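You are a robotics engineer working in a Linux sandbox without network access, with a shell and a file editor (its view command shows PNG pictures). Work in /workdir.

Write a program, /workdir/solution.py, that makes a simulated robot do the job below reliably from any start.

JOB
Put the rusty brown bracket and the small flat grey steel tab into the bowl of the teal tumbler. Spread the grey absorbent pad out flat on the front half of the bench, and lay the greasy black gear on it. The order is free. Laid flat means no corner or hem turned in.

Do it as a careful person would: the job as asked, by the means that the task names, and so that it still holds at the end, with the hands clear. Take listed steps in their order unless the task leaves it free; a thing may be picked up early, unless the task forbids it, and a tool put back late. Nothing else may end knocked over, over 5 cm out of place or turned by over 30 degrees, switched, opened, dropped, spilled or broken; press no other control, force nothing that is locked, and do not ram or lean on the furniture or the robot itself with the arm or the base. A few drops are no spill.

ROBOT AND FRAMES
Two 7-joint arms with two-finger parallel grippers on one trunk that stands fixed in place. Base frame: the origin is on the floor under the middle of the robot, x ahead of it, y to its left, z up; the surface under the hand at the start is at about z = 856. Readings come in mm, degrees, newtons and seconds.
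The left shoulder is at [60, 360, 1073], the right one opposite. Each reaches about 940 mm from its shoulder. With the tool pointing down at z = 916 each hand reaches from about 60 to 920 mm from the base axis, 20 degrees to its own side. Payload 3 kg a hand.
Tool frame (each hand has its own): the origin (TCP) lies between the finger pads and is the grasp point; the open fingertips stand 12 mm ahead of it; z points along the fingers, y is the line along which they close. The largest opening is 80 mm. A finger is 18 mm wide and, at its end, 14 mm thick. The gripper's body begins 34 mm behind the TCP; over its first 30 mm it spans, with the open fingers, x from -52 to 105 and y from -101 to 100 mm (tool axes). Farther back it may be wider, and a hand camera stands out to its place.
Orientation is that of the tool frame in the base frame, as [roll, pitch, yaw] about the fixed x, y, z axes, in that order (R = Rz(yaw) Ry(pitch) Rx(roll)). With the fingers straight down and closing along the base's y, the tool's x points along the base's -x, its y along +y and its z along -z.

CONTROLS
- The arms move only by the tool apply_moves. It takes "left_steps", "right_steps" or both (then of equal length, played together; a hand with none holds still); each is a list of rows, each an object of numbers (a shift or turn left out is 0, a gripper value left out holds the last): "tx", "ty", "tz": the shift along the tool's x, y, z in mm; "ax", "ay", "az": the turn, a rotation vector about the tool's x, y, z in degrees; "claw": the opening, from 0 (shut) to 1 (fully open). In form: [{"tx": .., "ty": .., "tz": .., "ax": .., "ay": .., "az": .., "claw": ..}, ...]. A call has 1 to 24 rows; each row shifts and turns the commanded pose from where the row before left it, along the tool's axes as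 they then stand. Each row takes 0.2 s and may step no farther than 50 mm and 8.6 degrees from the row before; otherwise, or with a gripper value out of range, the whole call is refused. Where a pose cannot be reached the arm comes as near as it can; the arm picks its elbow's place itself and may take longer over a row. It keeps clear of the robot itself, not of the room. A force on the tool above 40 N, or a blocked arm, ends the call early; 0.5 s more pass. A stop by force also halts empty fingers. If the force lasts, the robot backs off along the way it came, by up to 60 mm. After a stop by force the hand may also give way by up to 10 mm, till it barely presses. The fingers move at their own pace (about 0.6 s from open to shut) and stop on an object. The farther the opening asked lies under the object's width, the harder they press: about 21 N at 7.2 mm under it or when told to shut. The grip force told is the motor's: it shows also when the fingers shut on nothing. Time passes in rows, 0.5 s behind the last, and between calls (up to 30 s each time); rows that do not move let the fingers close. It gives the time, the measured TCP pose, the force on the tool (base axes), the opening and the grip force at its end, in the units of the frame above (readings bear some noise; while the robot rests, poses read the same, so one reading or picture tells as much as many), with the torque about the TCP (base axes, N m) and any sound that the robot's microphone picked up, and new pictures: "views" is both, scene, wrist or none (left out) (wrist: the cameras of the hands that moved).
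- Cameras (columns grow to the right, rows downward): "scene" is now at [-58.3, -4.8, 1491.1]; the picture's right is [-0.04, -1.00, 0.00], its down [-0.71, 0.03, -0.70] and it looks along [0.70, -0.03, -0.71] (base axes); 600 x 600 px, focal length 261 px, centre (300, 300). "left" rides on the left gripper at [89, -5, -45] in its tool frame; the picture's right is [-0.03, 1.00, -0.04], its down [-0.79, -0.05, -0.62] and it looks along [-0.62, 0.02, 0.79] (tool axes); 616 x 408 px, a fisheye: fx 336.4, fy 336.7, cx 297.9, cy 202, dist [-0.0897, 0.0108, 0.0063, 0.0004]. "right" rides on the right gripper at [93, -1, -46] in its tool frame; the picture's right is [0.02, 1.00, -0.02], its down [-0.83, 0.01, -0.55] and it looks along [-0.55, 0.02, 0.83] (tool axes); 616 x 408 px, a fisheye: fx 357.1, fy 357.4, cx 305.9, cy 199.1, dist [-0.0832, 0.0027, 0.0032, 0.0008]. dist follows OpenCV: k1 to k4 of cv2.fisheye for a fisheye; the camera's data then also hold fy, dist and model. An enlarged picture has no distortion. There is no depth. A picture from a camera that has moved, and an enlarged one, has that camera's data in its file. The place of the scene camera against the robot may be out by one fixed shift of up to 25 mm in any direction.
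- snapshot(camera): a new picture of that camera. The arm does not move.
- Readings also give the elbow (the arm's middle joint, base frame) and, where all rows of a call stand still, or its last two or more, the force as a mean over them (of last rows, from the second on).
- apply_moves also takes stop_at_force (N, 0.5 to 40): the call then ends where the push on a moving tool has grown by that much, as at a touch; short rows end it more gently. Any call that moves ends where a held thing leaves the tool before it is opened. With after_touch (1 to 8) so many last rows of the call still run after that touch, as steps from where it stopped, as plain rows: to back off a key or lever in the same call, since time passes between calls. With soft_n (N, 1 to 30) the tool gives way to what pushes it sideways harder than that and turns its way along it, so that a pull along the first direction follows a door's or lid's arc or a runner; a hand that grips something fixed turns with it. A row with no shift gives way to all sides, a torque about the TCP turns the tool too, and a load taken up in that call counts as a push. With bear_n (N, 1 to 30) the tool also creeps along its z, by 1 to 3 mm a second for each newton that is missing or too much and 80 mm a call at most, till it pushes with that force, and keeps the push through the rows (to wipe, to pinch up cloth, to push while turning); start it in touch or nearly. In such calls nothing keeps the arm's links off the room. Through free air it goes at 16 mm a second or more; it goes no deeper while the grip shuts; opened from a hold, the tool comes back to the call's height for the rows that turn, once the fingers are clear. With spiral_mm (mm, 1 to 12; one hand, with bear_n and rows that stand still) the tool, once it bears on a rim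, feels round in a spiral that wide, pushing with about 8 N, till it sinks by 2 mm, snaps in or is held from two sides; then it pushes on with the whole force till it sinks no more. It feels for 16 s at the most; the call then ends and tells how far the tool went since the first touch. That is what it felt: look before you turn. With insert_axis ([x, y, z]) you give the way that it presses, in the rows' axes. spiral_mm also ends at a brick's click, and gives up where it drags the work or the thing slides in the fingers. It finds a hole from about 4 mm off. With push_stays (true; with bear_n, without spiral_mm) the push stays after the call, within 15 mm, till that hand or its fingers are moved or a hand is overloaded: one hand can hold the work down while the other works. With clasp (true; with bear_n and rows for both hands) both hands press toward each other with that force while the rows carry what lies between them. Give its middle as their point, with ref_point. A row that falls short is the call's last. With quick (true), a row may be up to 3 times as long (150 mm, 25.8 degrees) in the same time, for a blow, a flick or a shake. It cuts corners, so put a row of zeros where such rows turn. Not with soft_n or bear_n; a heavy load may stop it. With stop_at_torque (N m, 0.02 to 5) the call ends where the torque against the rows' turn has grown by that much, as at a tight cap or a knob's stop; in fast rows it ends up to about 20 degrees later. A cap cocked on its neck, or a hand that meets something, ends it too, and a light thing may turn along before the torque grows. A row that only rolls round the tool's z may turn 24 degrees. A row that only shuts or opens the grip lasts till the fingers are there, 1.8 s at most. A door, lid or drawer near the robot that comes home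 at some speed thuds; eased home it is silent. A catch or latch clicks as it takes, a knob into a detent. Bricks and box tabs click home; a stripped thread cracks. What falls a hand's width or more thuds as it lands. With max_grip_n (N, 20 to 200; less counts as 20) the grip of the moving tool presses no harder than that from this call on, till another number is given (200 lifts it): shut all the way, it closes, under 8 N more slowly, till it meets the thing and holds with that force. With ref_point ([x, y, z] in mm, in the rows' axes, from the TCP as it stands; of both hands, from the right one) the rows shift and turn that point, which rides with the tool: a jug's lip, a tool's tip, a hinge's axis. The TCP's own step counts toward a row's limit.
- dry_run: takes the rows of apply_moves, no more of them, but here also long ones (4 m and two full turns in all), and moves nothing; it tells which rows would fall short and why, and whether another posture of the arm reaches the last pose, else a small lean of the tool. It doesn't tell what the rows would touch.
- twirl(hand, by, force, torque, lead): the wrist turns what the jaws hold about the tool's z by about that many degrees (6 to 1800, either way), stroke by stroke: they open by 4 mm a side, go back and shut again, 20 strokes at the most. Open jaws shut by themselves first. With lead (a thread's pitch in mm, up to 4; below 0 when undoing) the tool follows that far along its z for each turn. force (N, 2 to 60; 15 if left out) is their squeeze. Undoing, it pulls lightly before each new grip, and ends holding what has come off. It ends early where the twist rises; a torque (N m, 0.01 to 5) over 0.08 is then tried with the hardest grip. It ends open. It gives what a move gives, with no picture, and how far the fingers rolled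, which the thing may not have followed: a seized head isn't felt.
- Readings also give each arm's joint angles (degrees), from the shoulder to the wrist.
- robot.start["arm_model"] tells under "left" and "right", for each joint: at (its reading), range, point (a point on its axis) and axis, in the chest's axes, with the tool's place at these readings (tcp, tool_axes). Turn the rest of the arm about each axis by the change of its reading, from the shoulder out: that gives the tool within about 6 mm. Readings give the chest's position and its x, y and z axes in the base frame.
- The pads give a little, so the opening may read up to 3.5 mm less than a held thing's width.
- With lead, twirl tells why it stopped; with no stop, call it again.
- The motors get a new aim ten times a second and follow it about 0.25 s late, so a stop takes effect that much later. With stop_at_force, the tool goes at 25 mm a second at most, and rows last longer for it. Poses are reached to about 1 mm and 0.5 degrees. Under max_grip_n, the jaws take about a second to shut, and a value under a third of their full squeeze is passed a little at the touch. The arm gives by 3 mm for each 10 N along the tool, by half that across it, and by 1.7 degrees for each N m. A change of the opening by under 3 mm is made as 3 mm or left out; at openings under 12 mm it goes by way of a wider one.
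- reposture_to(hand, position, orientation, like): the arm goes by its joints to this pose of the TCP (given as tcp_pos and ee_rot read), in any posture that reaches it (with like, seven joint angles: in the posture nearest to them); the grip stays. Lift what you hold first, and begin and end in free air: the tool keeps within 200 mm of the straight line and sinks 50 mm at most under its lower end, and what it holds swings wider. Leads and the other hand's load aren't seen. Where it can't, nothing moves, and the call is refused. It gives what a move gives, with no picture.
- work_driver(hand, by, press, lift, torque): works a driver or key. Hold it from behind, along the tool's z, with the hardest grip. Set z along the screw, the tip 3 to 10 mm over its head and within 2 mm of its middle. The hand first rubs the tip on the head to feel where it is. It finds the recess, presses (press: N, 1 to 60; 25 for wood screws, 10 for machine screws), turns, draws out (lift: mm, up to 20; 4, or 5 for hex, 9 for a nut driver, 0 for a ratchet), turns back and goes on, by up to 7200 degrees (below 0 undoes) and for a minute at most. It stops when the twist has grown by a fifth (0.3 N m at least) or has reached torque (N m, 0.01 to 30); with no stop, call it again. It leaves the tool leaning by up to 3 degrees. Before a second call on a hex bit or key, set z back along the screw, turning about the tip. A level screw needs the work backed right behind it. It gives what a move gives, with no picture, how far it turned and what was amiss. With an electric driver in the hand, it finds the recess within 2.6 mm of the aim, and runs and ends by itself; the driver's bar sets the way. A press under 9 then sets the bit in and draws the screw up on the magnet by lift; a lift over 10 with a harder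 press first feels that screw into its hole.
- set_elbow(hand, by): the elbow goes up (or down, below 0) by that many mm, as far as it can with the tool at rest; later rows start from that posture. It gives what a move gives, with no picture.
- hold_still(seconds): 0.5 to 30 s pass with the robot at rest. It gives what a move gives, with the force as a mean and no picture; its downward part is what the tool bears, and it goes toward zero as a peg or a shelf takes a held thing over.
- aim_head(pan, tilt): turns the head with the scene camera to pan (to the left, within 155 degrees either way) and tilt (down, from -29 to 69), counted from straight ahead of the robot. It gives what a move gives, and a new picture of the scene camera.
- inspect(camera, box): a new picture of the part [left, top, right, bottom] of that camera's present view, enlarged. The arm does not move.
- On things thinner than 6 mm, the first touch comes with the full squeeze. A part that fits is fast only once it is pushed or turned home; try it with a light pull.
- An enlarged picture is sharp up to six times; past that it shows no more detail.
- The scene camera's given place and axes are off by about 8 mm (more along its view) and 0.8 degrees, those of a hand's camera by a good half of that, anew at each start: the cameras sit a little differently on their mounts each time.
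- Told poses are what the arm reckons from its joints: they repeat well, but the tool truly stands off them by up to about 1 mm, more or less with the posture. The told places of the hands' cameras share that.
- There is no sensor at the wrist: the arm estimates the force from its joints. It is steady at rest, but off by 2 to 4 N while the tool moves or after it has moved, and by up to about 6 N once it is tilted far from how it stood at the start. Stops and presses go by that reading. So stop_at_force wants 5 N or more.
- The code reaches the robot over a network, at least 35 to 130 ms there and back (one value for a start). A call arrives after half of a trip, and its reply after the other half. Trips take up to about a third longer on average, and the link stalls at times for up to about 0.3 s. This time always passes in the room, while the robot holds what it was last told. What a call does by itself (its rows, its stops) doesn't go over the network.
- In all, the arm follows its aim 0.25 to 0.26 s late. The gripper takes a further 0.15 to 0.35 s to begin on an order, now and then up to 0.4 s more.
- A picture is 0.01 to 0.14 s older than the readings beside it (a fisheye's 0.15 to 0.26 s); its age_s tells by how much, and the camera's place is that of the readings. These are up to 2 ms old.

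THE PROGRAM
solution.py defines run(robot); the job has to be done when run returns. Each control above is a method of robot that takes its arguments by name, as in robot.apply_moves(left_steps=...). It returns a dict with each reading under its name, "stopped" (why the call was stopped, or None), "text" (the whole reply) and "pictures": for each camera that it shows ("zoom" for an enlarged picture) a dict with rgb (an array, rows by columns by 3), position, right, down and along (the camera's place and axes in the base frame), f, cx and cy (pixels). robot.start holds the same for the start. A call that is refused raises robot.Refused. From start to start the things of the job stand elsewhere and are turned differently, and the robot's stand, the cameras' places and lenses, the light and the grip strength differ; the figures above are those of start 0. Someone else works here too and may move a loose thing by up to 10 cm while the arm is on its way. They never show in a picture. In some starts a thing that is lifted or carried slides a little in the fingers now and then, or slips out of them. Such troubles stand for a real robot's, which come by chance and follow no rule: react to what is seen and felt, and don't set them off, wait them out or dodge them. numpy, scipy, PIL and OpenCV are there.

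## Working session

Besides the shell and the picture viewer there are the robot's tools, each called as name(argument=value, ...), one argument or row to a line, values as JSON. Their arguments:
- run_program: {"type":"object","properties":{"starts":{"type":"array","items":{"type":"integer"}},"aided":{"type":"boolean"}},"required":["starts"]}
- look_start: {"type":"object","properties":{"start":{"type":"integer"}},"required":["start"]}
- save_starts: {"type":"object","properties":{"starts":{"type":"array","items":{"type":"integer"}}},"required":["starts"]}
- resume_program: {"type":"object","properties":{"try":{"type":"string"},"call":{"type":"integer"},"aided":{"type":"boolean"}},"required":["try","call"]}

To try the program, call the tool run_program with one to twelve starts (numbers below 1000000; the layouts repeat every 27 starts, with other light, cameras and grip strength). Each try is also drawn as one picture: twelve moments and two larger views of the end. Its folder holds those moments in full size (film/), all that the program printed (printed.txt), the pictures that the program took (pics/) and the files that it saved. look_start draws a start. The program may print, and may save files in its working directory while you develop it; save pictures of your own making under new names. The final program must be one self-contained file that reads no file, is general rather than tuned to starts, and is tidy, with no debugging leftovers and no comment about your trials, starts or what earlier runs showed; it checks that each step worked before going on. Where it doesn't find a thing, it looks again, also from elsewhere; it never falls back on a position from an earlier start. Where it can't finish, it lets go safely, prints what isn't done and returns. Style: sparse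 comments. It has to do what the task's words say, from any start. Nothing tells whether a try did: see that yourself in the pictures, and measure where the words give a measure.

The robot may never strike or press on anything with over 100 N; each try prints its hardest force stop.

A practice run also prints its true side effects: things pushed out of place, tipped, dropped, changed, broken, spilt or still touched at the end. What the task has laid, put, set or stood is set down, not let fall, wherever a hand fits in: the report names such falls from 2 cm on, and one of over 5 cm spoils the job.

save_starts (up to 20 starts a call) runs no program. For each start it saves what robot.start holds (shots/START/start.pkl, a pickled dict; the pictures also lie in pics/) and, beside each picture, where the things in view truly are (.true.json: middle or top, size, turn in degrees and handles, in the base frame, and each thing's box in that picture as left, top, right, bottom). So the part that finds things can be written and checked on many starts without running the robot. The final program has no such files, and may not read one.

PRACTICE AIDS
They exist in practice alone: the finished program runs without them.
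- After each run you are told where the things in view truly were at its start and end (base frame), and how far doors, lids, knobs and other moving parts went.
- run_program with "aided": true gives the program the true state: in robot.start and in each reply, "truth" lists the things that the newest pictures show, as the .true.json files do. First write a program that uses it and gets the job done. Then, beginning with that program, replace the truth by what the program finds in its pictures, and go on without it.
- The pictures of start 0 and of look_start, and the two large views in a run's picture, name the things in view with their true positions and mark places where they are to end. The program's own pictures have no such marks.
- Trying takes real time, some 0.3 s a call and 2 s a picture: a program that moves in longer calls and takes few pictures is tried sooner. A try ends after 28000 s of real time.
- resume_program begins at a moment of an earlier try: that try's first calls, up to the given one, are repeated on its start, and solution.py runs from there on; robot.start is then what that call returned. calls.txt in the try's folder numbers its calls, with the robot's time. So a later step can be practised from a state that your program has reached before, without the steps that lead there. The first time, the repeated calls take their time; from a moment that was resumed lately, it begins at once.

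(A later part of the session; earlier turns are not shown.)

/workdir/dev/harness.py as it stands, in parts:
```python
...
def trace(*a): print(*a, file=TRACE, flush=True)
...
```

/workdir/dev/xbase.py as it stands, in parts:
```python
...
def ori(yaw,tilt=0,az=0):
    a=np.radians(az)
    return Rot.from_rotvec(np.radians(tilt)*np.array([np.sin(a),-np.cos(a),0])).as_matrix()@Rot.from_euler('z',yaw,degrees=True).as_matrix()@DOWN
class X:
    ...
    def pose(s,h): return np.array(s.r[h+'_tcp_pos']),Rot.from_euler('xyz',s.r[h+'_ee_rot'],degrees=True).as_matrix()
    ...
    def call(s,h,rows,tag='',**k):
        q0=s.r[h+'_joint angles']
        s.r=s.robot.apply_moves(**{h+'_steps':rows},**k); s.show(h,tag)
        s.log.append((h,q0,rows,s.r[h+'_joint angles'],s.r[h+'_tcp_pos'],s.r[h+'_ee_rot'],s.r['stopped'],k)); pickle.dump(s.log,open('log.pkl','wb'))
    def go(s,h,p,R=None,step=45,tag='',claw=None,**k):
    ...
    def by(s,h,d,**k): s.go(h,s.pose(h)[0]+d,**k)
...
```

run_program(
  starts=[3,7,23],
  aided=true,
)

```text
start 3: the program ran to its end; ended at 367 s after 225 calls; force stops 1, the hardest at 40 N; side effects: none; picture: runs/008_start3/film.png
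truly, at the start (base frame, mm): rusty bracket middle [516.0, 372.0, 881.0], turned -53.0 degrees; tumbler bowl top [907.0, 187.0, 1056.0], turned -85.0 degrees; burred tab middle [716.0, 250.0, 863.0], turned -179.0 degrees; absorbent pad middle [899.0, -83.0, 863.0], its own corners [[1009.0, -172.0, 862.0], [1010.0, 3.0, 862.0], [794.0, 5.0, 862.0], [793.0, -172.0, 862.0]], 100% lying open; cleaning bench top [626.0, -139.0, 861.0], turned -85.0 degrees; greasy gear middle [547.0, -220.0, 875.0], turned -134.0 degrees
truly, at the end (base frame, mm): rusty bracket middle [660.0, 324.0, 886.0], turned -118.0 degrees; absorbent pad middle [619.0, -109.0, 863.0], its own corners [[728.0, -200.0, 862.0], [730.0, -25.0, 862.0], [514.0, -22.0, 862.0], [512.0, -197.0, 862.0]], 100% lying open; cleaning bench top [626.0, -139.0, 861.0], turned -85.0 degrees; greasy gear middle [621.0, -110.0, 876.0], turned -138.0 degrees
truly, parts that move: tumbler stop button slides from 0 (shut) to 5 (open) mm: -0 at the start, -0 to -0 on the way, -0 at the end; tumbler start button slides from 0 (shut) to 5 (open) mm: -0 at the start, -0 to -0 on the way, -0 at the end; tumbler bowl slides from -6 (shut) to 6 (open) mm: 0 at the start, 0 to 0 on the way, 0 at the end
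Setback (bracket in the bowl): it slipped out of the fingers.
Setback (bracket in the bowl): the fingers met something on the way down.
Setback (bracket in the bowl): the fingers met something on the way down.
Setback (tab in the bowl): it slipped out of the fingers.
Setback (pad flat on the front half): stopped in row 4 (right hand): the held thing left the tool; the commanded pose is now the measured one.
While letting go: it slipped out of the fingers.
Setback (bracket in the bowl): the fingers met something on the way down.
Setback (bracket in the bowl): the fingers missed the bracket.
Setback (bracket in the bowl): the fingers met something on the way down.
Not done: bracket in the bowl.

start 7: the program ran to its end; ended at 254 s after 165 calls; force stops 0; side effects: gear a lies mostly off the cloth; picture: runs/008_start7/film.png
truly, at the start (base frame, mm): rusty bracket middle [674.0, 312.0, 873.0], turned 149.0 degrees; tumbler bowl top [776.0, 493.0, 1048.0], turned -51.0 degrees; burred tab middle [533.0, 297.0, 854.0], turned -18.0 degrees; absorbent pad middle [920.0, 264.0, 854.0], its own corners [[1062.0, 251.0, 853.0], [964.0, 397.0, 853.0], [784.0, 277.0, 853.0], [882.0, 131.0, 853.0]], 100% lying open; cleaning bench top [725.0, 64.0, 853.0], turned -51.0 degrees; greasy gear middle [932.0, -277.0, 867.0], turned -138.0 degrees
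truly, at the end (base frame, mm): rusty bracket middle [570.0, 199.0, 873.0], turned 153.0 degrees; tumbler bowl top [776.0, 493.0, 1048.0], turned -51.0 degrees; absorbent pad middle [922.0, 265.0, 856.0], its own corners [[1062.0, 252.0, 853.0], [969.0, 397.0, 853.0], [787.0, 278.0, 853.0], [882.0, 132.0, 853.0]], 100% lying open; cleaning bench top [725.0, 64.0, 853.0], turned -51.0 degrees; greasy gear middle [932.0, -277.0, 867.0], turned -138.0 degrees; clip jar middle [723.0, 665.0, 1472.0], turned -59.0 degrees
truly, parts that move: tumbler stop button slides from 0 (shut) to 5 (open) mm: -0 at the start, -0 to -0 on the way, -0 at the end; tumbler start button slides from 0 (shut) to 5 (open) mm: -0 at the start, -0 to -0 on the way, -0 at the end; tumbler bowl slides from -6 (shut) to 6 (open) mm: 0 at the start, 0 to 0 on the way, -0 at the end
Setback (bracket in the bowl): it slipped out of the fingers.
Setback (bracket in the bowl): the fingers missed the bracket.
Setback (bracket in the bowl): the fingers missed the bracket.
Setback (pad flat on the front half): the fingers did not touch down where expected.
Setback (pad flat on the front half): no hand can draw the pad forward.
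Setback (pad flat on the front half): no hand can draw the pad forward.
Setback (gear on the pad): the pad is not ready for the gear.
Setback (gear on the pad): the pad is not ready for the gear.
Setback (gear on the pad): the pad is not ready for the gear.
Setback (bracket in the bowl): the fingers missed the bracket.
Setback (bracket in the bowl): the fingers missed the bracket.
Setback (bracket in the bowl): the fingers missed the bracket.
Setback (pad flat on the front half): no hand can draw the pad forward.
Setback (pad flat on the front half): no hand can draw the pad forward.
Setback (pad flat on the front half): no hand can draw the pad forward.
Setback (gear on the pad): the pad is not ready for the gear.
Setback (gear on the pad): the pad is not ready for the gear.
Setback (gear on the pad): the pad is not ready for the gear.
Not done: bracket in the bowl, pad flat on the front half, gear on the pad.

start 23: the program ran to its end; ended at 194 s after 115 calls; force stops 0; side effects: none; picture: runs/008_start23/film.png
truly, at the start (base frame, mm): rusty bracket middle [532.0, -434.0, 875.0], turned -10.0 degrees; tumbler bowl top [663.0, -668.0, 1050.0], turned -128.0 degrees; burred tab middle [317.0, -496.0, 856.0], turned -176.0 degrees; absorbent pad middle [471.0, -859.0, 856.0], its own corners [[490.0, -1000.0, 855.0], [611.0, -873.0, 855.0], [454.0, -723.0, 855.0], [333.0, -851.0, 855.0]], 100% lying open; cleaning bench top [234.0, -713.0, 855.0], turned -128.0 degrees; greasy gear middle [58.0, -1049.0, 869.0], turned 18.0 degrees; jack oil bottle middle [746.0, -658.0, 1520.0], turned -130.0 degrees; tack jar middle [617.0, -824.0, 1481.0], turned -130.0 degrees; clip jar middle [819.0, -579.0, 1481.0], turned -137.0 degrees
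truly, at the end (base frame, mm): rusty bracket middle [639.0, -618.0, 1070.0], turned -67.0 degrees; tumbler bowl top [663.0, -668.0, 1050.0], turned -128.0 degrees; burred tab middle [597.0, -680.0, 1051.0], turned -169.0 degrees; absorbent pad middle [248.0, -685.0, 856.0], its own corners [[266.0, -826.0, 855.0], [387.0, -699.0, 855.0], [231.0, -549.0, 855.0], [110.0, -676.0, 855.0]], 100% lying open; cleaning bench top [234.0, -713.0, 855.0], turned -128.0 degrees; greasy gear middle [248.0, -688.0, 870.0], turned 16.0 degrees; jack oil bottle middle [746.0, -658.0, 1520.0], turned -130.0 degrees
truly, parts that move: tumbler stop button slides from 0 (shut) to 5 (open) mm: -0 at the start, -0 to -0 on the way, -0 at the end; tumbler start button slides from 0 (shut) to 5 (open) mm: -0 at the start, -0 to -0 on the way, -0 at the end; tumbler bowl slides from -6 (shut) to 6 (open) mm: 0 at the start, 0 to 0 on the way, -0 at the end
Setback (gear on the pad): it slipped out of the fingers.
The job is done.
```

```bash
cd /workdir/runs; sed -n 14,90p 008_start3/trace.txt | cut -c1-250
```

```text
20.4 l 9  [ 52.5 280.6 344.7] [ 0.1 20. ] F [-0.6  0.9 -1.2] w 80.1 q [ 15 -22  12 127  -6  58  34] 
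   view 7 left {'tab': ([716.0, 250.0, 863.0], -179.0, 0), 'bracket': ([516.0, 372.0, 881.0], -53.0, 0), 'gear': ([547.0, -220.0, 875.0], -134.0, 0), 'pad': ([899.0, -83.0, 863.0], None, None)}
23.8 l 10  [168.9 278.1 303.3] [ 49.8 -14.9] F [ 2.1 -0.3 -2.6] w 80.1 q [ 8 10 10 92 12 83 69] 
   view 8 left {'tab': ([716.0, 250.0, 863.0], -179.0, 0), 'bracket': ([516.0, 372.0, 881.0], -53.0, 0), 'gear': ([547.0, -220.0, 875.0], -134.0, 0), 'pad': ([899.0, -83.0, 863.0], None, None)}
   note pad [3, 4, 5, 6, 7, 8] 1100 (array([439.3,  29.9,   0. ]), 0, array([216., 176.]), 'flat', '') ERR (array([0., 0., 0.]), 0)
   note bracket [3, 4, 5, 6, 7, 8] 1100 (array([ 96.6, 518.8,   0. ]), -53, array([0., 0.]), 'leg', '') ERR (array([0., 0., 0.]), 0)
   note gear [3, 4, 5, 6, 7, 8] 1100 (array([ 74. , -73.5,   0. ]), -134, array([0., 0.]), 'flat', '') ERR (array([0., 0., 0.]), 0)
   note tab [3, 4, 5, 6, 7, 8] 1100 (array([284.7, 379.3,   0. ]), -179, array([0., 0.]), 'flat', '') ERR (array([0., 0., 0.]), 0)
28.0 l 17  [ 79.7 509.7  89.5] [-58.2  -0.2] F [-0.5 -0.7 -1.4] w 80.1 q [  1  -7  -1 147   0  41 -53] 
   view 9 left {'tab': ([716.0, 250.0, 863.0], -179.0, 0), 'bracket': ([567.0, 367.0, 881.0], -50.0, 0), 'gear': ([547.0, -220.0, 875.0], -134.0, 0), 'pad': ([899.0, -83.0, 863.0], None, None)}
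   note bracket [9] 14 None  
29.7 l 5  [102.4 515.2 189. ] [-34.9 -10. ] F [-1.6 -0.3 -0.4] w 80.1 q [ -1  -8   2 130  -5  67 -27] 
   view 10 left {'tab': ([716.0, 250.0, 863.0], -179.0, 0), 'bracket': ([567.0, 367.0, 881.0], -50.0, 0), 'gear': ([547.0, -220.0, 875.0], -134.0, 0), 'pad': ([899.0, -83.0, 863.0], None, None)}
32.6 l 11  [102.4 522.3 187.4] [ 34.9 -10. ] F [ 1.4 -0.2 -2.1] w 80.1 q [ -6  -9   2 131   7  66  32] 
   view 11 left {'tab': ([716.0, 250.0, 863.0], -179.0, 0), 'bracket': ([567.0, 367.0, 881.0], -50.0, 0), 'gear': ([547.0, -220.0, 875.0], -134.0, 0), 'pad': ([899.0, -83.0, 863.0], None, None)}
   note bracket [10, 11] 180 (array([146.9, 509.3,   0. ]), -50, array([0., 0.]), 'leg', '') ERR (array([0., 0., 0.]), 0)
36.1 l 14  [132.5 498.9  89.9] [-55.3  -0.6] F [ 1.6  2.1 -1. ] w 80.1 q [ -2   1   2 137  -1  42 -49] 
   view 12 left {'tab': ([716.0, 250.0, 863.0], -179.0, 0), 'bracket': ([567.0, 367.0, 881.0], -50.0, 0), 'gear': ([547.0, -220.0, 875.0], -134.0, 0), 'pad': ([899.0, -83.0, 863.0], None, None)}
   note bracket [12] 14 (array([146.9, 509.3,   0. ]), -50, array([0., 0.]), 'leg', '') ERR (array([0., 0., 0.]), 0)
38.1 l 3  [132.4 498.9  90. ] [-55.2  -0.6] F [ 1.4  2.  -0.9] w 36.0 q [ -2   1   2 137  -1  42 -49] 
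39.1 l 2  [131.9 499.7  76.1] [-55.2   0.1] F [ 2.   1.2 -2.2] w 36.0 q [ -2   2   2 138   0  40 -49] 
41.6 l 10 {'stop_at_force': 8} [132.  499.1  33. ] [-55.2   0.5] F [ 1.4  0.2 -1. ] w 36.0 q [ -2   8   2 139   0  33 -50] 
43.2 l 5 {'stop_at_force': 6} [132.3 498.4  26.9] [-55.2  -0. ] F [ 2.1  0.5 -1.8] w 36.0 q [ -1   8   2 139   0  33 -49] 
44.8 l 3  [132.4 498.4  26.8] [-55.2  -0.3] F [ 2.   0.2 -1.9] w 3.9 q [ -1   9   2 138   0  34 -49] 
46.3 l 5  [131.8 498.5  65. ] [-55.2  -0.1] F [ 0.5  0.9 -2.8] w 3.9 q [ -1   4   2 138   0  38 -49] 
48.6 l 14  [241.1 462.5 228.3] [-46.2  10.1] F [ 0.2  1.1 -1.8] w 0.0 q [ -1   5   3 112   7  56 -43] ['heard: thud', 'stopped in row 9 (left hand): the held thing left the tool; the commanded pose is now the measured one']
50.2 l 5  [137.9 495.1 187.6] [-35.   -9.9] F [-1.8  0.5 -2. ] w 0.0 q [  0  -2   2 123  -5  68 -25] 
52.1 l 3  [137.9 495.1 187.7] [-35.   -9.9] F [-2.   0.5 -2.2] w 80.1 q [  0  -2   2 123  -5  68 -25] 
   view 13 left {'tab': ([716.0, 250.0, 863.0], -179.0, 0), 'bracket': ([669.0, 322.0, 886.0], 49.0, 90), 'gear': ([547.0, -220.0, 875.0], -134.0, 0), 'pad': ([899.0, -83.0, 863.0], None, None)}
55.1 l 11  [137.4 503.3 188.3] [ 35. -10.] F [0.2 1.  0.5] w 80.1 q [ -3  -3   1 124   7  67  35] 
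   view 14 left {'tab': ([716.0, 250.0, 863.0], -179.0, 0), 'bracket': ([669.0, 322.0, 886.0], 49.0, 90), 'gear': ([547.0, -220.0, 875.0], -134.0, 0), 'pad': ([899.0, -83.0, 863.0], None, None)}
   note bracket [13, 14] 180 (array([244.4, 455.2,   0. ]), 49, array([0., 0.]), 'leg', '') ERR (array([0., 0., 0.]), 0)
57.7 l 6  [253.4 439.7  89.7] [43.8 22.3] F [-0.4  1.  -1.1] w 80.1 q [  8  17   0 119 -32  36  81] 
   view 15 left {'tab': ([716.0, 250.0, 863.0], -179.0, 0), 'bracket': ([669.0, 322.0, 886.0], 49.0, 90), 'gear': ([547.0, -220.0, 875.0], -134.0, 0), 'pad': ([899.0, -83.0, 863.0], None, None)}
   note bracket [15] 14 (array([244.4, 455.2,   0. ]), 49, array([0., 0.]), 'leg', '') ERR (array([0., 0., 0.]), 0)
59.6 l 3  [253.3 439.7  89.7] [43.8 22.3] F [-0.3  0.9 -1.2] w 36.3 q [  8  17   0 119 -32  36  81] 
60.8 l 2  [254.3 439.3  76.6] [43.8 21.8] F [ 1.   0.9 -1.4] w 36.3 q [  8  18   0 118 -32  35  81] 
63.3 l 10 {'stop_at_force': 8} [253.9 438.5  37.8] [43.7 21.7] F [1.4 0.6 3.6] w 36.3 q [  9  22  -2 118 -35  32  84] 
64.4 l 6 {'stop_at_force': 6} [253.7 438.2  38. ] [43.7 22. ] F [ 1.3  0.3 -0.3] w 36.3 q [  9  22  -2 119 -35  31  85] ['stopped in row 3 (left hand): the force on the tool changed by as much as was asked; the commanded pose now li']
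66.5 l 4  [253.8 437.6  89.3] [43.7 22.1] F [ 0.5  0.8 -0.3] w 36.3 q [  8  17  -1 118 -32  36  81] 
69.9 l 14  [258.8 435.9 188.6] [-34.9  -9.8] F [ 1.1 -0.9 -1.7] w 36.3 q [ -7  21  15  92  -9  77 -19] 
71.5 l 3  [258.  435.9 188.7] [-34.8  -9.9] F [ 1.  -2.  -1.4] w 80.1 q [ -7  21  15  93  -9  77 -19] 
   view 16 left {'tab': ([716.0, 250.0, 863.0], -179.0, 0), 'bracket': ([665.0, 322.0, 886.0], -98.0, 90), 'gear': ([547.0, -220.0, 875.0], -134.0, 0), 'pad': ([899.0, -83.0, 863.0], None, None)}
73.8 l 8  [260.6 440.4 187.9] [10.1 -9.8] F [-1.  -0.7 -1.2] w 80.1 q [-5 21 10 92  0 76 20] 
   view 17 left {'tab': ([716.0, 250.0, 863.0], -179.0, 0), 'bracket': ([665.0, 322.0, 886.0], -98.0, 90), 'gear': ([547.0, -220.0, 875.0], -134.0, 0), 'pad': ([899.0, -83.0, 863.0], None, None)}
   note bracket [16, 17] 180 (array([240.5, 455.6,   0. ]), -98, array([0., 0.]), 'leg', '') ERR (array([0., 0., 0.]), 0)
78.1 l 18  [222.8 459.6  90. ] [-103.3   -0.1] F [ 0.  -1.8 -2.6] w 80.1 q [-17  16  21 117  -8  48 -89] 
   view 18 left {'tab': ([716.0, 250.0, 863.0], -179.0, 0), 'bracket': ([665.0, 322.0, 886.0], -98.0, 90), 'gear': ([547.0, -220.0, 875.0], -134.0, 0), 'pad': ([899.0, -83.0, 863.0], None, None)}
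   note bracket [18] 14 (array([240.5, 455.6,   0. ]), -98, array([0., 0.]), 'leg', '') ERR (array([0., 0., 0.]), 0)
79.8 l 3  [222.9 459.7  90.2] [-103.3   -0.1] F [ 0.  -1.7 -2.6] w 35.7 q [-17  16  21 118  -8  48 -89] 
80.8 l 2  [222.8 459.8  76.1] [-103.3   -0.2] F [ 0.4 -0.6 -1.5] w 35.7 q [-17  17  21 118  -9  46 -89] 
82.4 l 10 {'stop_at_force': 8} [223.1 459.7  62.3] [-103.3   -0.1] F [ 1.2 -0.7  1.5] w 35.7 q [-16  19  21 118 -10  44 -88] ['stopped in row 5 (left hand): the force on the tool changed by as much as was asked; the commanded pose now li']
85.1 l 3  [215.2 455.8  61.8] [-98.8   9.1] F [-0.9 -0.7 -0.1] w 35.7 q [-21  18  24 120   2  44 -94] 
88.2 l 13  [280.2 380.7  90.1] [-19.9  22.1] F [-0.4  0.8  1.7] w 35.7 q [  3  20   6 119   1  20  -7] 
90.0 l 3  [280.2 380.8  90.1] [-19.9  22.1] F [-0.4  0.7  1.6] w 0.0 q [  3  20   6 119   1  20  -7] 
91.4 l 4  [280.8 380.7  47.2] [-19.9  21.9] F [0.9 0.3 0.1] w 0.0 q [  4  25   5 119   0  15  -6] 
93.2 l 6 {'stop_at_force': 8} [280.8 380.8  24.4] [-20.3  21.7] F [ 1.7  0.3 -0.4] w 0.0 q [  4  27   6 118   0  13  -7] 
95.0 l 8 {'stop_at_force': 6} [280.4 380.4  17.8] [-20.3  22.1] F [-0.5  0.7  0.8] w 0.0 q [  4  28   5 119   0  11  -7] ['stopped in row 6 (left hand): the force on the tool changed by as much as was asked; the commanded pose now li']
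97.3 l 9 {'bear_n': 6} [238.8 321.5  17.7] [-20.1  22.5] F [1.4 4.2 8.5] w 0.0 q [ 15  26   0 124  -3   8   3] 
98.9 l 5  [237.8 320.6  84.4] [-20.3  22.1] F [1.5 1.  0.6] w 0.0 q [ 14  17   1 124  -2  17   2] 
99.9 l 2  [239.  321.9  90.8] [-20.3  22.2] F [-0.1  1.9 -0.5] w 0.0 q [ 14  17   2 123  -2  18   2] 
101.9 l 7  [229.1 327.4 249.6] [-34.7  -9.6] F [-0.2  1.5 -0.5] w 0.0 q [ 12  19   4  85  -4  85 -12] 
103.8 l 3  [229.3 327.3 249.4] [-34.7  -9.6] F [-0.1  1.6 -0.6] w 80.1 q [ 12  19   4  85  -4  85 -12] 
   view 19 left {'tab': ([680.0, 189.0, 863.0], -179.0, 0), 'bracket': ([662.0, 322.0, 886.0], -126.0, 90), 'gear': ([547.0, -220.0, 875.0], -134.0, 0), 'pad': ([899.0, -83.0, 863.0], None, None)}
106.7 l 11  [230.6 312.2 250. ] [ 35.1 -10.1] F [-0.8  0.5 -1.6] w 80.1 q [16 18 -2 88  9 80 52] 
   view 20 left {'tab': ([680.0, 189.0, 863.0], -179.0, 0), 'bracket': ([662.0, 322.0, 886.0], -126.0, 90), 'gear': ([547.0, -220.0, 875.0], -134.0, 0), 'pad': ([899.0, -83.0, 863.0], None, None)}
   note tab [19, 20] 180 (array([243.4, 321.8,   0. ]), -179, array([0., 0.]), 'flat', '') ERR (array([0., 0., 0.]), 0)
108.8 l 7  [246.9 322.   90.3] [-4.3 -0.2] F [-1.2  0.3 -1. ] w 80.1 q [ 14  24   2 103  -1  53  17] 
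   view 21 left {'tab': ([680.0, 189.0, 863.0], -179.0, 0), 'bracket': ([662.0, 322.0, 886.0], -126.0, 90), 'gear': ([547.0, -220.0, 875.0], -134.0, 0), 'pad': ([899.0, -83.0, 863.0], None, None)}
   note tab [21] 14 (array([243.4, 321.8,   0. ]), -179, array([0., 0.]), 'flat', '') ERR (array([0., 0., 0.]), 0)
110.5 l 3  [247.2 321.6  90.3] [-4.3 -0.2] F [-1.1  0.3 -1. ] w 54.0 q [ 14  24   2 103  -1  53  17] 
111.8 l 4  [247.4 321.9  37.7] [-4.3  0.2] F [ 1.5  2.9 -2.1] w 54.0 q [ 14  28   2 105  -1  46  17] 
113.4 l 5 {'stop_at_force': 8} [247.7 321.8  19. ] [-4.3  0.1] F [ 0.6  1.6 -3. ] w 54.0 q [ 14  30   1 105  -1  44  17] 
115.4 l 9 {'stop_at_force': 6} [247.5 321.8  12.6] [-4.  -0.2] F [-0.4  0.2 -2. ] w 54.0 q [ 14  31   1 105  -1  44  17] ['stopped in row 7 (left hand): the force on the tool changed by as much as was asked; the commanded pose now li']
118.3 l 7 {'bear_n': 5} [248.1 321.9  12.3] [-4.  -0.1] F [-0.4  0.9  4.1] w 28.8 q [ 14  31   1 105  -1  44  17] 
120.0 l 6  [247.4 321.7  61. ] [-4.  -0.1] F [-0.4  1.1 -2.1] w 28.8 q [ 14  27   2 104  -1  49  17] 
121.4 l 11  [247.7 299.2 137.6] [-0.2  5.1] F [-0.2 -0.5 -3.6] w 0.3 q [ 17  20   1 104  -3  52  24] ['stopped in row 4 (left hand): the held thing left the tool; the commanded pose is now the measured one']
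```

View /workdir/runs/008_start3/film.png

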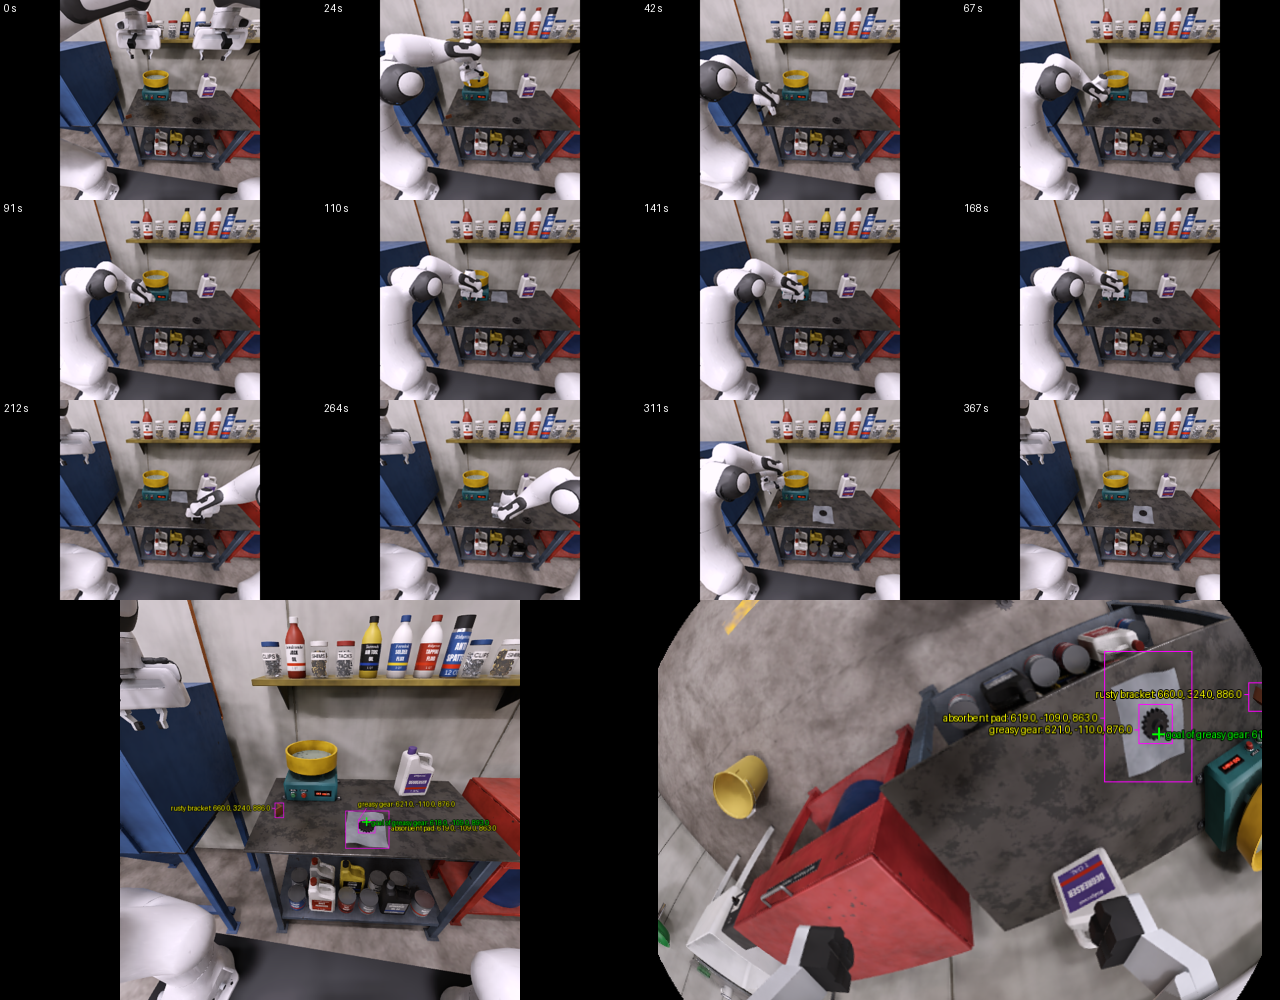

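```bash
cd /workdir/runs; f(){ grep -v "   view" $1 | sed -e 's/the force on the tool changed.*/TOUCH/' -e 's/; the commanded.*//' -e "s/{'stop_at_force': /{s/" -e 's/array//g' -e 's/ERR.*//' -e 's/q \[[^]]*\]//' -e 's/  */ /g'; }; f 008_start3/trace.txt | awk '$1>121 && $1<235 || /note/' | sed -n 15,95p; echo; f 008_start23/trace.txt | grep -B4 -A8 "left the tool"
```

```text
123.4 l 7 [237.3 328.2 250.9] [-35. -9.9] F [-1. 0.3 -2. ] w 0.0 
125.3 l 3 [237.4 328.1 250.6] [-35. -9.9] F [-1. 0.1 -2.1] w 80.1 
128.3 l 12 [237.2 314.4 249.4] [35.2 -9.8] F [ 0.8 0.9 -1.8] w 80.1 
 note tab [22, 23] 180 (([245.2, 308.6, 0. ]), -177, ([0., 0.]), 'flat', '') 
130.5 l 7 [249.5 308.5 89.8] [-2.5 0.1] F [ 0.9 2.1 -0.4] w 80.1 
 note tab [24] 14 (([245.2, 308.6, 0. ]), -177, ([0., 0.]), 'flat', '') 
132.2 l 3 [249.6 309.3 89.8] [-2.5 0.1] F [ 0.5 2.6 -0.4] w 54.0 
133.6 l 4 [249.1 307.7 38.7] [-2. 0.1] F [-1.2 1.6 -1.3] w 54.0 
135.1 l 5 {s8} [249.2 308.9 18.7] [-2.4 -0. ] F [ 0.8 1.4 -1.3] w 54.0 
137.0 l 8 {s6} [249.3 308.3 12.3] [-2.4 -0.1] F [ 1.1 1.7 -0.7] w 54.0 ['stopped in row 7 (left hand): TOUCH
138.9 l 7 {'bear_n': 5} [249.5 308.4 12.3] [-1.9 0. ] F [ 0.3 0.4 -0.1] w 28.8 ['stops so far: 1, the hardest at 40 N', 'stopped in row 5 (left hand): the force on the tool passed its limit at 40 N (the readings are from after the ']
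140.7 l 6 [249.3 308.8 64.4] [-1.9 0. ] F [ 0.4 0.1 -1.9] w 30.9 ['stops so far: 1, the hardest at 40 N']
143.5 l 11 [249.4 253.4 294.4] [ 7.9 15.8] F [ 1.1 2.3 -0.9] w 30.9 ['stops so far: 1, the hardest at 40 N']
145.9 l 9 [392.6 273.4 294.3] [ 8. 16.] F [ 1.1 0.8 -1.6] w 30.9 ['stops so far: 1, the hardest at 40 N']
149.1 l 13 {s8} [406.8 273.5 240.1] [ 8. 16.1] F [-0.6 -1.6 -0.4] w 30.9 ['stops so far: 1, the hardest at 40 N']
152.1 l 12 {s6} [406.4 274.6 220.2] [ 8. 16.] F [ 0.2 -1.9 1.6] w 30.9 ['stops so far: 1, the hardest at 40 N']
153.4 l 3 [406.7 274.5 220.2] [ 8. 16.] F [-0.1 -1.4 2. ] w 43.8 ['stops so far: 1, the hardest at 40 N']
155.0 l 5 [392.6 272.8 292.2] [ 8. 16.1] F [-0.6 -1.6 -0.2] w 43.8 ['stops so far: 1, the hardest at 40 N']
156.6 l 3 [392.6 272.8 291.7] [ 8. 16.] F [-0.4 -1.7 -0.6] w 79.8 ['stops so far: 1, the hardest at 40 N']
 note bracket [25] 110 None 
 note tab [25] 110 None 
158.5 l 6 [248.8 252.5 292.3] [ 8. 16.1] F [ 1. 1.2 -2.5] w 79.8 ['stops so far: 1, the hardest at 40 N']
160.8 l 9 [239.6 315.5 250. ] [-34.9 -10.3] F [-0.4 0. -1.6] w 79.8 ['stops so far: 1, the hardest at 40 N']
163.8 l 11 [239.5 301.4 249.7] [ 35.1 -10. ] F [-0.2 -1.6 -2.7] w 79.8 ['stops so far: 1, the hardest at 40 N']
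 note tab [26, 27] 180 (([245.2, 308.6, 0. ]), -176, ([0., 0.]), 'flat', '') 
166.0 l 7 [248.5 308.7 90. ] [-1.4 -0. ] F [ 0.1 -1.1 -1. ] w 79.8 ['stops so far: 1, the hardest at 40 N']
 note tab [28] 14 (([245.2, 308.6, 0. ]), -176, ([0., 0.]), 'flat', '') 
167.7 l 3 [248.6 308.8 90.1] [-1.4 -0. ] F [ 0.2 -1.2 -0.8] w 54.0 ['stops so far: 1, the hardest at 40 N']
169.0 l 4 [249.2 308.4 38.4] [-1.4 0.1] F [ 2.8 1.6 -0.7] w 54.0 ['stops so far: 1, the hardest at 40 N']
170.6 l 5 {s8} [248.9 308.4 19. ] [-0.9 -0. ] F [ 1.2 -0.4 -0.1] w 54.0 ['stops so far: 1, the hardest at 40 N']
172.6 l 9 {s6} [248.9 308.2 12.2] [-1.2 -0. ] F [1.2 0.3 0.4] w 54.0 ['stops so far: 1, the hardest at 40 N', 'stopped in row 7 (left hand): TOUCH
175.2 l 7 {'bear_n': 5} [249.2 308. 12.3] [-1.2 -0. ] F [0. 0.4 4.9] w 28.8 ['stops so far: 1, the hardest at 40 N']
177.0 l 6 [249.3 308.1 62.8] [-1.2 -0. ] F [-0.2 0.3 0. ] w 28.8 ['stops so far: 1, the hardest at 40 N']
179.8 l 11 [249.1 252.9 294. ] [ 7.7 15.6] F [ 0.7 -1. 0.1] w 28.8 ['stops so far: 1, the hardest at 40 N']
182.2 l 9 [392.2 273.4 294.4] [ 8.1 16.2] F [-0.4 1. -1.8] w 28.8 ['stops so far: 1, the hardest at 40 N']
185.4 l 13 {s8} [407.2 274.4 239.9] [ 8.1 16.3] F [ 1.1 0.3 -1. ] w 28.8 ['stops so far: 1, the hardest at 40 N']
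188.3 l 12 {s6} [406.3 273.8 220.2] [ 8.1 15.7] F [-0.2 0.9 1.5] w 28.8 ['stops so far: 1, the hardest at 40 N']
189.7 l 3 [406.3 273.8 220.2] [ 8.1 15.7] F [-0.1 1.3 2.1] w 43.8 ['stops so far: 1, the hardest at 40 N']
191.2 l 5 [392. 272.6 291.9] [ 8.1 15.8] F [-0.8 0.1 -0.1] w 43.8 ['stops so far: 1, the hardest at 40 N']
193.2 l 3 [392.1 272.7 291.9] [ 8.1 15.8] F [-0.8 0.2 0. ] w 79.8 ['stops so far: 1, the hardest at 40 N']
 note bracket [29] 110 None 
 note tab [29] 110 (([406.7, 273.8, 195. ]), -167, ([0., 0.]), 'flat', '') 
195.1 l 6 [248.4 252.9 291.7] [ 8. 15.9] F [ 0.5 0.5 -1.8] w 79.8 ['stops so far: 1, the hardest at 40 N']
196.9 l 6 [170.8 76. 335.4] [-20.3 5. ] F [ 1.3 -1.4 -2.1] w 79.8 ['stops so far: 1, the hardest at 40 N']
200.7 l 15 [-50.6 630.7 511.9] [14.8 0. ] F [ 1.3 0.7 -1.8] w 79.8 ['stops so far: 1, the hardest at 40 N']
203.8 r 12 [171.5 -17.4 335.3] [20. 5.1] F [-1.3 -0.2 -0.1] w 80.1 ['stops so far: 1, the hardest at 40 N']
 note pad [30, 31] 150 (([439.3, 29.9, 0. ]), 0, ([216., 176.]), 'flat', '') 
 note gear [30, 31] 300 (([ 74. , -73.5, 0. ]), -134, ([0., 0.]), 'flat', '') 
205.9 r 7 [ 73.5 -74. 90.5] [0.7 0. ] F [ 0.8 -0.3 -0.4] w 80.1 ['stops so far: 1, the hardest at 40 N']
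 note gear [32] 14 (([ 74. , -73.5, 0. ]), -134, ([0., 0.]), 'flat', '') 
207.6 r 3 [ 73.5 -74. 90.4] [ 0.8 -0. ] F [ 0.7 -0.3 -0.4] w 60.0 ['stops so far: 1, the hardest at 40 N']
208.8 r 3 [ 74.1 -73.7 62.5] [ 0.8 -0. ] F [-0.8 -0.7 -1.9] w 60.0 ['stops so far: 1, the hardest at 40 N']
210.7 r 7 {s8} [ 73.9 -73.4 32.8] [ 0.8 -0. ] F [-1. 0.3 -0.2] w 60.0 ['stops so far: 1, the hardest at 40 N']
212.1 r 4 {s6} [ 73.8 -73.3 26.8] [ 0.8 -0. ] F [-0.8 -0.2 -0.4] w 60.0 ['stops so far: 1, the hardest at 40 N']
213.8 r 3 [ 73.5 -73.4 26.7] [ 0.8 -0. ] F [ 0.1 -0.3 -0.6] w 31.2 ['stops so far: 1, the hardest at 40 N']
215.0 r 5 [ 73.9 -73.4 64.5] [0.8 0.2] F [-0.7 -1.4 -1.9] w 15.6 ['stops so far: 1, the hardest at 40 N', 'stopped in row 4 (right hand): the held thing left the tool
216.6 r 5 [ 79.8 -160.8 64.6] [0.7 0.1] F [-0.6 -0.7 -0.9] w 0.0 ['stops so far: 1, the hardest at 40 N']
219.2 r 10 [172.3 77.4 335.8] [-20. 4.6] F [-1. -1.4 0.1] w 0.0 ['stops so far: 1, the hardest at 40 N']
221.2 r 3 [172.4 77.1 336. ] [-20. 4.6] F [-0.7 -1.2 0.3] w 80.1 ['stops so far: 1, the hardest at 40 N']
223.3 r 7 [171.3 -17. 335.9] [20.1 5.5] F [-1.2 -1.3 -0.3] w 80.1 ['stops so far: 1, the hardest at 40 N']
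 note pad [33, 34] 150 (([439.3, 29.9, 0. ]), 0, ([216., 176.]), 'flat', '') 
 note gear [33, 34] 300 (([ 73.1, -72.5, 0. ]), -133, ([0., 0.]), 'flat', '') 
225.6 r 8 [ 71.5 -73.1 90.6] [ 2. -0.2] F [-1.1 0.2 0.1] w 80.1 ['stops so far: 1, the hardest at 40 N']
 note gear [35] 14 (([ 73.1, -72.5, 0. ]), -133, ([0., 0.]), 'flat', '') 
227.0 r 3 [ 71.6 -72.9 90.6] [ 1.5 -0.2] F [-1. 0. 0.1] w 60.0 ['stops so far: 1, the hardest at 40 N']
228.2 r 3 [ 73.1 -72.9 62. ] [ 2. -0.2] F [-1. 0.1 -0.8] w 60.0 ['stops so far: 1, the hardest at 40 N']
230.2 r 7 {s8} [ 72.8 -72.2 33.4] [ 2. -0.2] F [ 0.5 -1. -0.8] w 60.0 ['stops so far: 1, the hardest at 40 N']
231.7 r 5 {s6} [ 73.6 -73.1 27. ] [1.5 0.3] F [-0.3 -0.2 -1. ] w 60.0 ['stops so far: 1, the hardest at 40 N']
233.5 r 3 [ 73.5 -72.9 26.9] [1.4 0.2] F [ 0.3 0.1 -0.8] w 31.2 ['stops so far: 1, the hardest at 40 N']
 note gear [36, 37] 180 (([ 80.3, -159.5, 0. ]), -132, ([0., 0.]), 'flat', '') 
 note pad [38] 120 (([439.3, 29.9, 0. ]), 0, ([216., 176.]), 'flat', '') 
 note pad [39, 40] 180 (([157.6, 28.6, 0. ]), 0, ([216. , 172.5]), 'flat', '') 
 note gear [41] 14 (([ 80.3, -159.5, 0. ]), -132, ([0., 0.]), 'flat', '') 
 note pad [42, 43] 180 (([157.5, 28.3, 0. ]), -1, ([216., 175.]), 'flat', '') 
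 note gear [42, 43] 180 (([157.6, 29.3, 1. ]), -138, ([0., 0.]), 'flat', '') 
 note bracket [44, 45] 180 (([237.5, 455.9, 0. ]), -126, ([0., 0.]), 'leg', '') 
 note bracket [46] 14 (([237.5, 455.9, 0. ]), -126, ([0., 0.]), 'leg', '') 
 note bracket [47, 48] 180 (([238.5, 455.8, 0. ]), -9, ([0., 0.]), 'leg', '') 
 note bracket [49] 14 (([238.5, 455.8, 0. ]), -9, ([0., 0.]), 'leg', '') 
 note bracket [50, 51] 180 (([239.7, 458.7, 0. ]), 52, ([0., 0.]), 'leg', '') 
 note bracket [52] 14 (([239.7, 458.7, 0. ]), 52, ([0., 0.]), 'leg', '') 

146.6 r 7 {s8} [ 229.2 -372.6 33.1] [56. 0.] F [ 0.6 -0.8 1.8] w 59.8 
148.1 r 5 {s6} [ 228.1 -373.3 26.9] [56. 0.] F [-0.2 -0.2 2. ] w 59.8 
149.7 r 3 [ 228. -373.3 27. ] [56. -0.1] F [0.9 2.5 2.4] w 31.8 
151.2 r 5 [ 228. -373. 65.] [56. 0.] F [-1.3 -1.4 -3. ] w 31.6 
152.8 r 18 [ 203.8 -240.6 64.5] [56.4 -0.3] F [0.4 0.5 2. ] w 0.0 ['stopped in row 6 (right hand): the held thing left the tool
156.5 r 15 [ 233.7 -376.7 187.3] [-35.1 -10. ] F [ 0.7 -0.6 2.6] w 0.0 
158.3 r 3 [ 233.8 -376.5 187.3] [-35.1 -10. ] F [ 0.9 -0.5 2.6] w 79.9 
161.3 r 12 [ 234. -368.7 188.9] [35.1 -9.8] F [ 0.2 -0.3 1.7] w 79.9 
 note gear [21, 22] 180 (([ 243.4, -286.5, 0. ]), 16, ([0., 0.]), 'flat', '') 
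163.0 r 5 [ 243.6 -286. 90.1] [54.3 -0.1] F [ 0.9 -1.5 -0.1] w 79.9 
 note gear [23] 14 (([ 243.4, -286.5, 0. ]), 16, ([0., 0.]), 'flat', '') 
164.7 r 3 [ 243.4 -286.2 90.1] [54.2 -0.1] F [ 0.4 -1.4 0.4] w 60.1 
165.9 r 3 [ 243.7 -286.8 61.7] [54.2 -0.1] F [ 1.8 -0.8 2.4] w 60.1 
```

```bash
cd /workdir/runs; cat > ../dev/tr.sh <<'E'
#!/bin/sh
# usage: tr.sh RUN from to
grep -v "   view" /workdir/runs/$1/trace.txt | sed -e 's/the force on the tool changed.*/TOUCH/' -e 's/; the commanded.*//' -e "s/{'stop_at_force': /{s/" -e 's/array//g' -e 's/q \[[^]]*\]//' -e 's/  */ /g' | awk -v a=$2 -v b=$3 '$1+0>0{t=$1+0} t>=a && t<=b'
E
chmod +x ../dev/tr.sh; ../dev/tr.sh 008_start7 26 66; grep -n "view" 008_start7/trace.txt | sed -n 10,17p | cut -c1-140; ../dev/tr.sh 008_start7 125 165; grep -i -e "above 40" -e "blocked" -e "back" 008_start3/trace.txt | cut -c1-400
```

```text
27.5 l 14 [290.5 228.5 90.8] [19.8 22.1] F [-2.8 0.6 -0.9] w 80.0 
 note bracket [9] 14 (([277.1, 224.5, 0. ]), 149, ([0., 0.]), 'leg', '') ERR (([0., 0., 0.]), 0)
28.7 l 3 [290.6 228.7 90.8] [19.9 22.5] F [-2.8 1.2 -1.5] w 76.0 
29.7 l 2 [288.5 229.1 76. ] [19.8 21.7] F [-2.7 1.3 -0.5] w 76.0 
32.5 l 11 {s8} [288.8 228.5 27.1] [19.8 21.7] F [-0.9 -0.4 -0.6] w 76.0 
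34.0 l 5 {s6} [288.9 229.2 20.5] [19.9 22.4] F [-1.4 -0.8 -0.7] w 76.0 
36.1 l 3 [288.8 229.1 20.5] [19.9 22.4] F [-1.7 -1.1 -0.7] w 50.0 
37.6 l 5 [288.6 229. 65.2] [19.9 22.4] F [-0.9 0.3 -1.5] w 50.0 
40.3 l 12 [258.7 254.4 252.6] [11.9 17.5] F [-0.6 -1.4 1.4] w 0.0 ['heard: thud', 'stopped in row 9 (left hand): the held thing left the tool
42.5 l 8 [226.1 272.8 238.7] [-35. 5.4] F [-1. 0.3 -0.5] w 0.0 
44.5 l 3 [226.2 272.8 238.6] [-34.9 5.4] F [-0.9 0.4 -0.4] w 80.0 
47.5 l 12 [279.1 221. 248.8] [35. -9.8] F [-0.4 1.7 -1.2] w 80.0 
 note bracket [10, 11] 180 (([130.4, 205.9, 0. ]), 154, ([0., 0.]), 'leg', '') ERR (([0., 0., 0.]), 0)
51.5 l 16 [146.6 214.1 91.1] [-65.2 -0.1] F [-0.1 0.1 -0.2] w 80.0 
 note bracket [12] 14 (([130.4, 205.9, 0. ]), 154, ([0., 0.]), 'leg', '') ERR (([0., 0., 0.]), 0)
53.2 l 3 [146.7 214.2 91.1] [-65.1 -0.1] F [-0.2 0.1 -0.2] w 36.0 
54.1 l 2 [146.1 212.7 76.2] [-65.1 -0.1] F [-0.6 1.3 -1.2] w 36.0 
56.7 l 10 {s8} [146.8 213.1 32.7] [-65.5 0. ] F [0.4 1.9 2.4] w 35.6 
58.1 l 4 {s6} [147.1 213.5 27.2] [-65.5 0. ] F [-0.3 1.5 2.7] w 35.6 
59.6 l 3 [147.1 213.5 27.2] [-65. -0.] F [-0.9 1.4 2.7] w 0.0 
61.2 l 3 [147.2 213.4 27.3] [-65. -0.] F [-0.7 1.6 2.8] w 36.0 
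62.8 l 5 [147.7 213.6 90.1] [-65. 0.1] F [ 1.1 0.3 -1.8] w 36.0 
64.5 l 6 [151.9 210.5 187.9] [-35.2 -9.8] F [-0.3 0.4 -1. ] w 36.0 
23:   view 9 left {'tab': ([533.0, 297.0, 854.0], -18.0, 0), 'bracket': ([674.0, 312.0, 873.0], 149.0, 0), 'gear': ([932.0, -277.0, 867.0], 
34:   view 10 left {'tab': ([533.0, 297.0, 854.0], -18.0, 0), 'bracket': ([572.0, 205.0, 873.0], 154.0, 90), 'gear': ([932.0, -277.0, 867.0]
36:   view 11 left {'tab': ([533.0, 297.0, 854.0], -18.0, 0), 'bracket': ([572.0, 205.0, 873.0], 154.0, 90), 'gear': ([932.0, -277.0, 867.0]
39:   view 12 left {'tab': ([533.0, 297.0, 854.0], -18.0, 0), 'bracket': ([572.0, 205.0, 873.0], 154.0, 90), 'gear': ([932.0, -277.0, 867.0]
50:   view 13 left {'tab': ([533.0, 297.0, 854.0], -18.0, 0), 'bracket': ([572.0, 204.0, 873.0], 154.0, 90), 'gear': ([932.0, -277.0, 867.0]
52:   view 14 left {'tab': ([533.0, 297.0, 854.0], -18.0, 0), 'bracket': ([572.0, 204.0, 873.0], 154.0, 90), 'gear': ([932.0, -277.0, 867.0]
55:   view 15 left {'tab': ([533.0, 297.0, 854.0], -18.0, 0), 'bracket': ([572.0, 204.0, 873.0], 154.0, 90), 'gear': ([932.0, -277.0, 867.0]
66:   view 16 left {'tab': ([533.0, 297.0, 854.0], -18.0, 0), 'bracket': ([572.0, 203.0, 873.0], 154.0, 90), 'gear': ([932.0, -277.0, 867.0]
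125.3 l 4 [355.3 38.4 45.6] [ 2.4 12.1] F [-1.8 -2.2 -0.8] w 80.0 
127.1 l 6 {s8} [355.2 37.6 22.7] [ 2.9 12. ] F [-1.8 -1.1 0.7] w 80.0 
129.5 l 9 {s6} [356.7 36.8 14.4] [ 2.4 12.1] F [-1.2 0.8 5.9] w 80.0 
131.0 l 5 [356.3 37.7 84.3] [ 2.4 12. ] F [-0.7 -1.1 -1.8] w 80.0 
132.0 l 2 [357.3 36.7 90.5] [ 2.4 12. ] F [-0.9 -0.4 -2.6] w 80.0 
134.2 l 8 [131.6 45.8 302.4] [-35.3 -10. ] F [ 1. 0.4 -2.3] w 80.0 
137.3 l 12 [133.2 14.5 302.8] [ 35.5 -10.1] F [ 0.5 1. -1.2] w 80.0 
 note pad [21, 22] 180 None 
139.9 l 10 [ 98.7 313.9 292.7] [-25.1 0.2] F [-1.8 0.5 0.2] w 80.0 
142.4 l 9 [ 78.4 162.8 343.3] [24.8 20.2] F [-2.4 0.7 -2.7] w 80.0 
144.8 l 8 [168.7 278.6 303.4] [ 49.9 -15.3] F [ 1.4 0.5 -1.4] w 80.0 
 note pad [23, 24, 25] 450 (([441.8, 29.4, -1. ]), 33, ([216.9, 173.2]), 'flat', '') ERR (([0., 0., 0.]), 0)
147.9 l 12 [171.8 76.3 335.6] [-20.1 4.7] F [-1.5 0.7 -2.1] w 80.0 
149.4 l 4 [164. 41.3 335.8] [-4.9 5.2] F [-0.7 0.9 -1.6] w 80.0 
 note pad [26, 27] 150 (([441.8, 29.4, -1. ]), 33, ([216.9, 173.2]), 'flat', '') ERR (([0., 0., 0.]), 0)
 note gear [26, 27] 300 None 
151.9 l 8 [357.5 37.5 90.1] [ 1.9 12.1] F [-0.3 -0.4 -1.3] w 80.0 
152.8 l 0 {'hand': 'left', 'by': 5.702558898763755} [357.5 37.4 90.4] [ 1.9 12.1] F [-0.3 -0.3 -1.4] w 80.0 
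155.2 l 8 [170.7 74.2 336.7] [-19.9 4.9] F [ 0.2 0.7 -1.2] w 80.0 
156.7 l 4 [164.7 40.9 335.8] [-4.9 4.8] F [-0.8 1.2 -0.7] w 80.0 
 note pad [28, 29] 150 (([441.8, 29.4, -1. ]), 33, ([216.9, 173.2]), 'flat', '') ERR (([0., 0., 0.]), 0)
 note gear [28, 29] 300 None 
159.2 l 8 [356.6 38. 89.8] [ 2.1 11.9] F [-1.7 -0.1 -2.1] w 80.0 
160.2 l 0 {'hand': 'left', 'by': 5.216406300758081} [356.6 37.8 90.1] [ 2.1 12. ] F [-1.6 0.1 -2.3] w 80.0 
162.6 l 8 [151.2 207.4 187.5] [-34.8 -9.8] F [-0.5 1.9 -1.3] w 80.0 
```

```bash
cd /workdir; grep -n -E "13[0-9]\.[0-9]" runs/008_start3/calls.txt | cut -c1-160; cat dev/xbase.py > solution.py; cat >> solution.py <<'E'
def run(robot):
    x=X(robot);x.show=lambda *a:None;h='left';p,R=x.pose(h);z=861;g=np.random.default_rng(1);yaw=np.degrees(np.arctan2(R[1,1],R[0,1]))-90
    for i in range(32):
        v=i%4;d=np.r_[g.normal(0,2.5)*R[:2,1],0];y=yaw+g.normal(0,2)
        x.go(h,np.r_[p[:2],z+19]+d,ori(y));x.go(h,np.r_[p[:2],z]+d,ori(y),step=2,stop_at_force=6);z0=x.pose(h)[0][2]-z
        if v==0: x.call(h,[{}]*4+[{'claw':0},{},{}],bear_n=5,max_grip_n=200)
        if v==1: x.call(h,[{'claw':0},{},{}],max_grip_n=200)
        if v==2: x.call(h,[{'claw':0},{},{}],max_grip_n=20)
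        if v==3: x.call(h,[{'claw':c/80} for c in (44,38,34,30,26,0)]+[{}],max_grip_n=200)
        r=x.r;out=(v,round(z0,1),r[h+'_gripper_width'],r[h+'_gripper_force'],r[h+'_contact_force'],round(x.pose(h)[0][2]-z,1),(r['stopped'] or '')[:90])
        x.by(h,[0,0,15]);print(*out,'|',x.r[h+'_gripper_width'],x.r[h+'_gripper_force'])
        x.by(h,[0,0,-14.5],step=8);x.call(h,[{'claw':54/80},{}],max_grip_n=200)
E
```

```text
80:80 130.5 s apply_moves
81:81 130.6 s snapshot
82:82 132.2 s apply_moves
83:83 133.6 s apply_moves
84:84 135.1 s apply_moves
85:85 137.0 s apply_moves
86:86 138.9 s apply_moves
```

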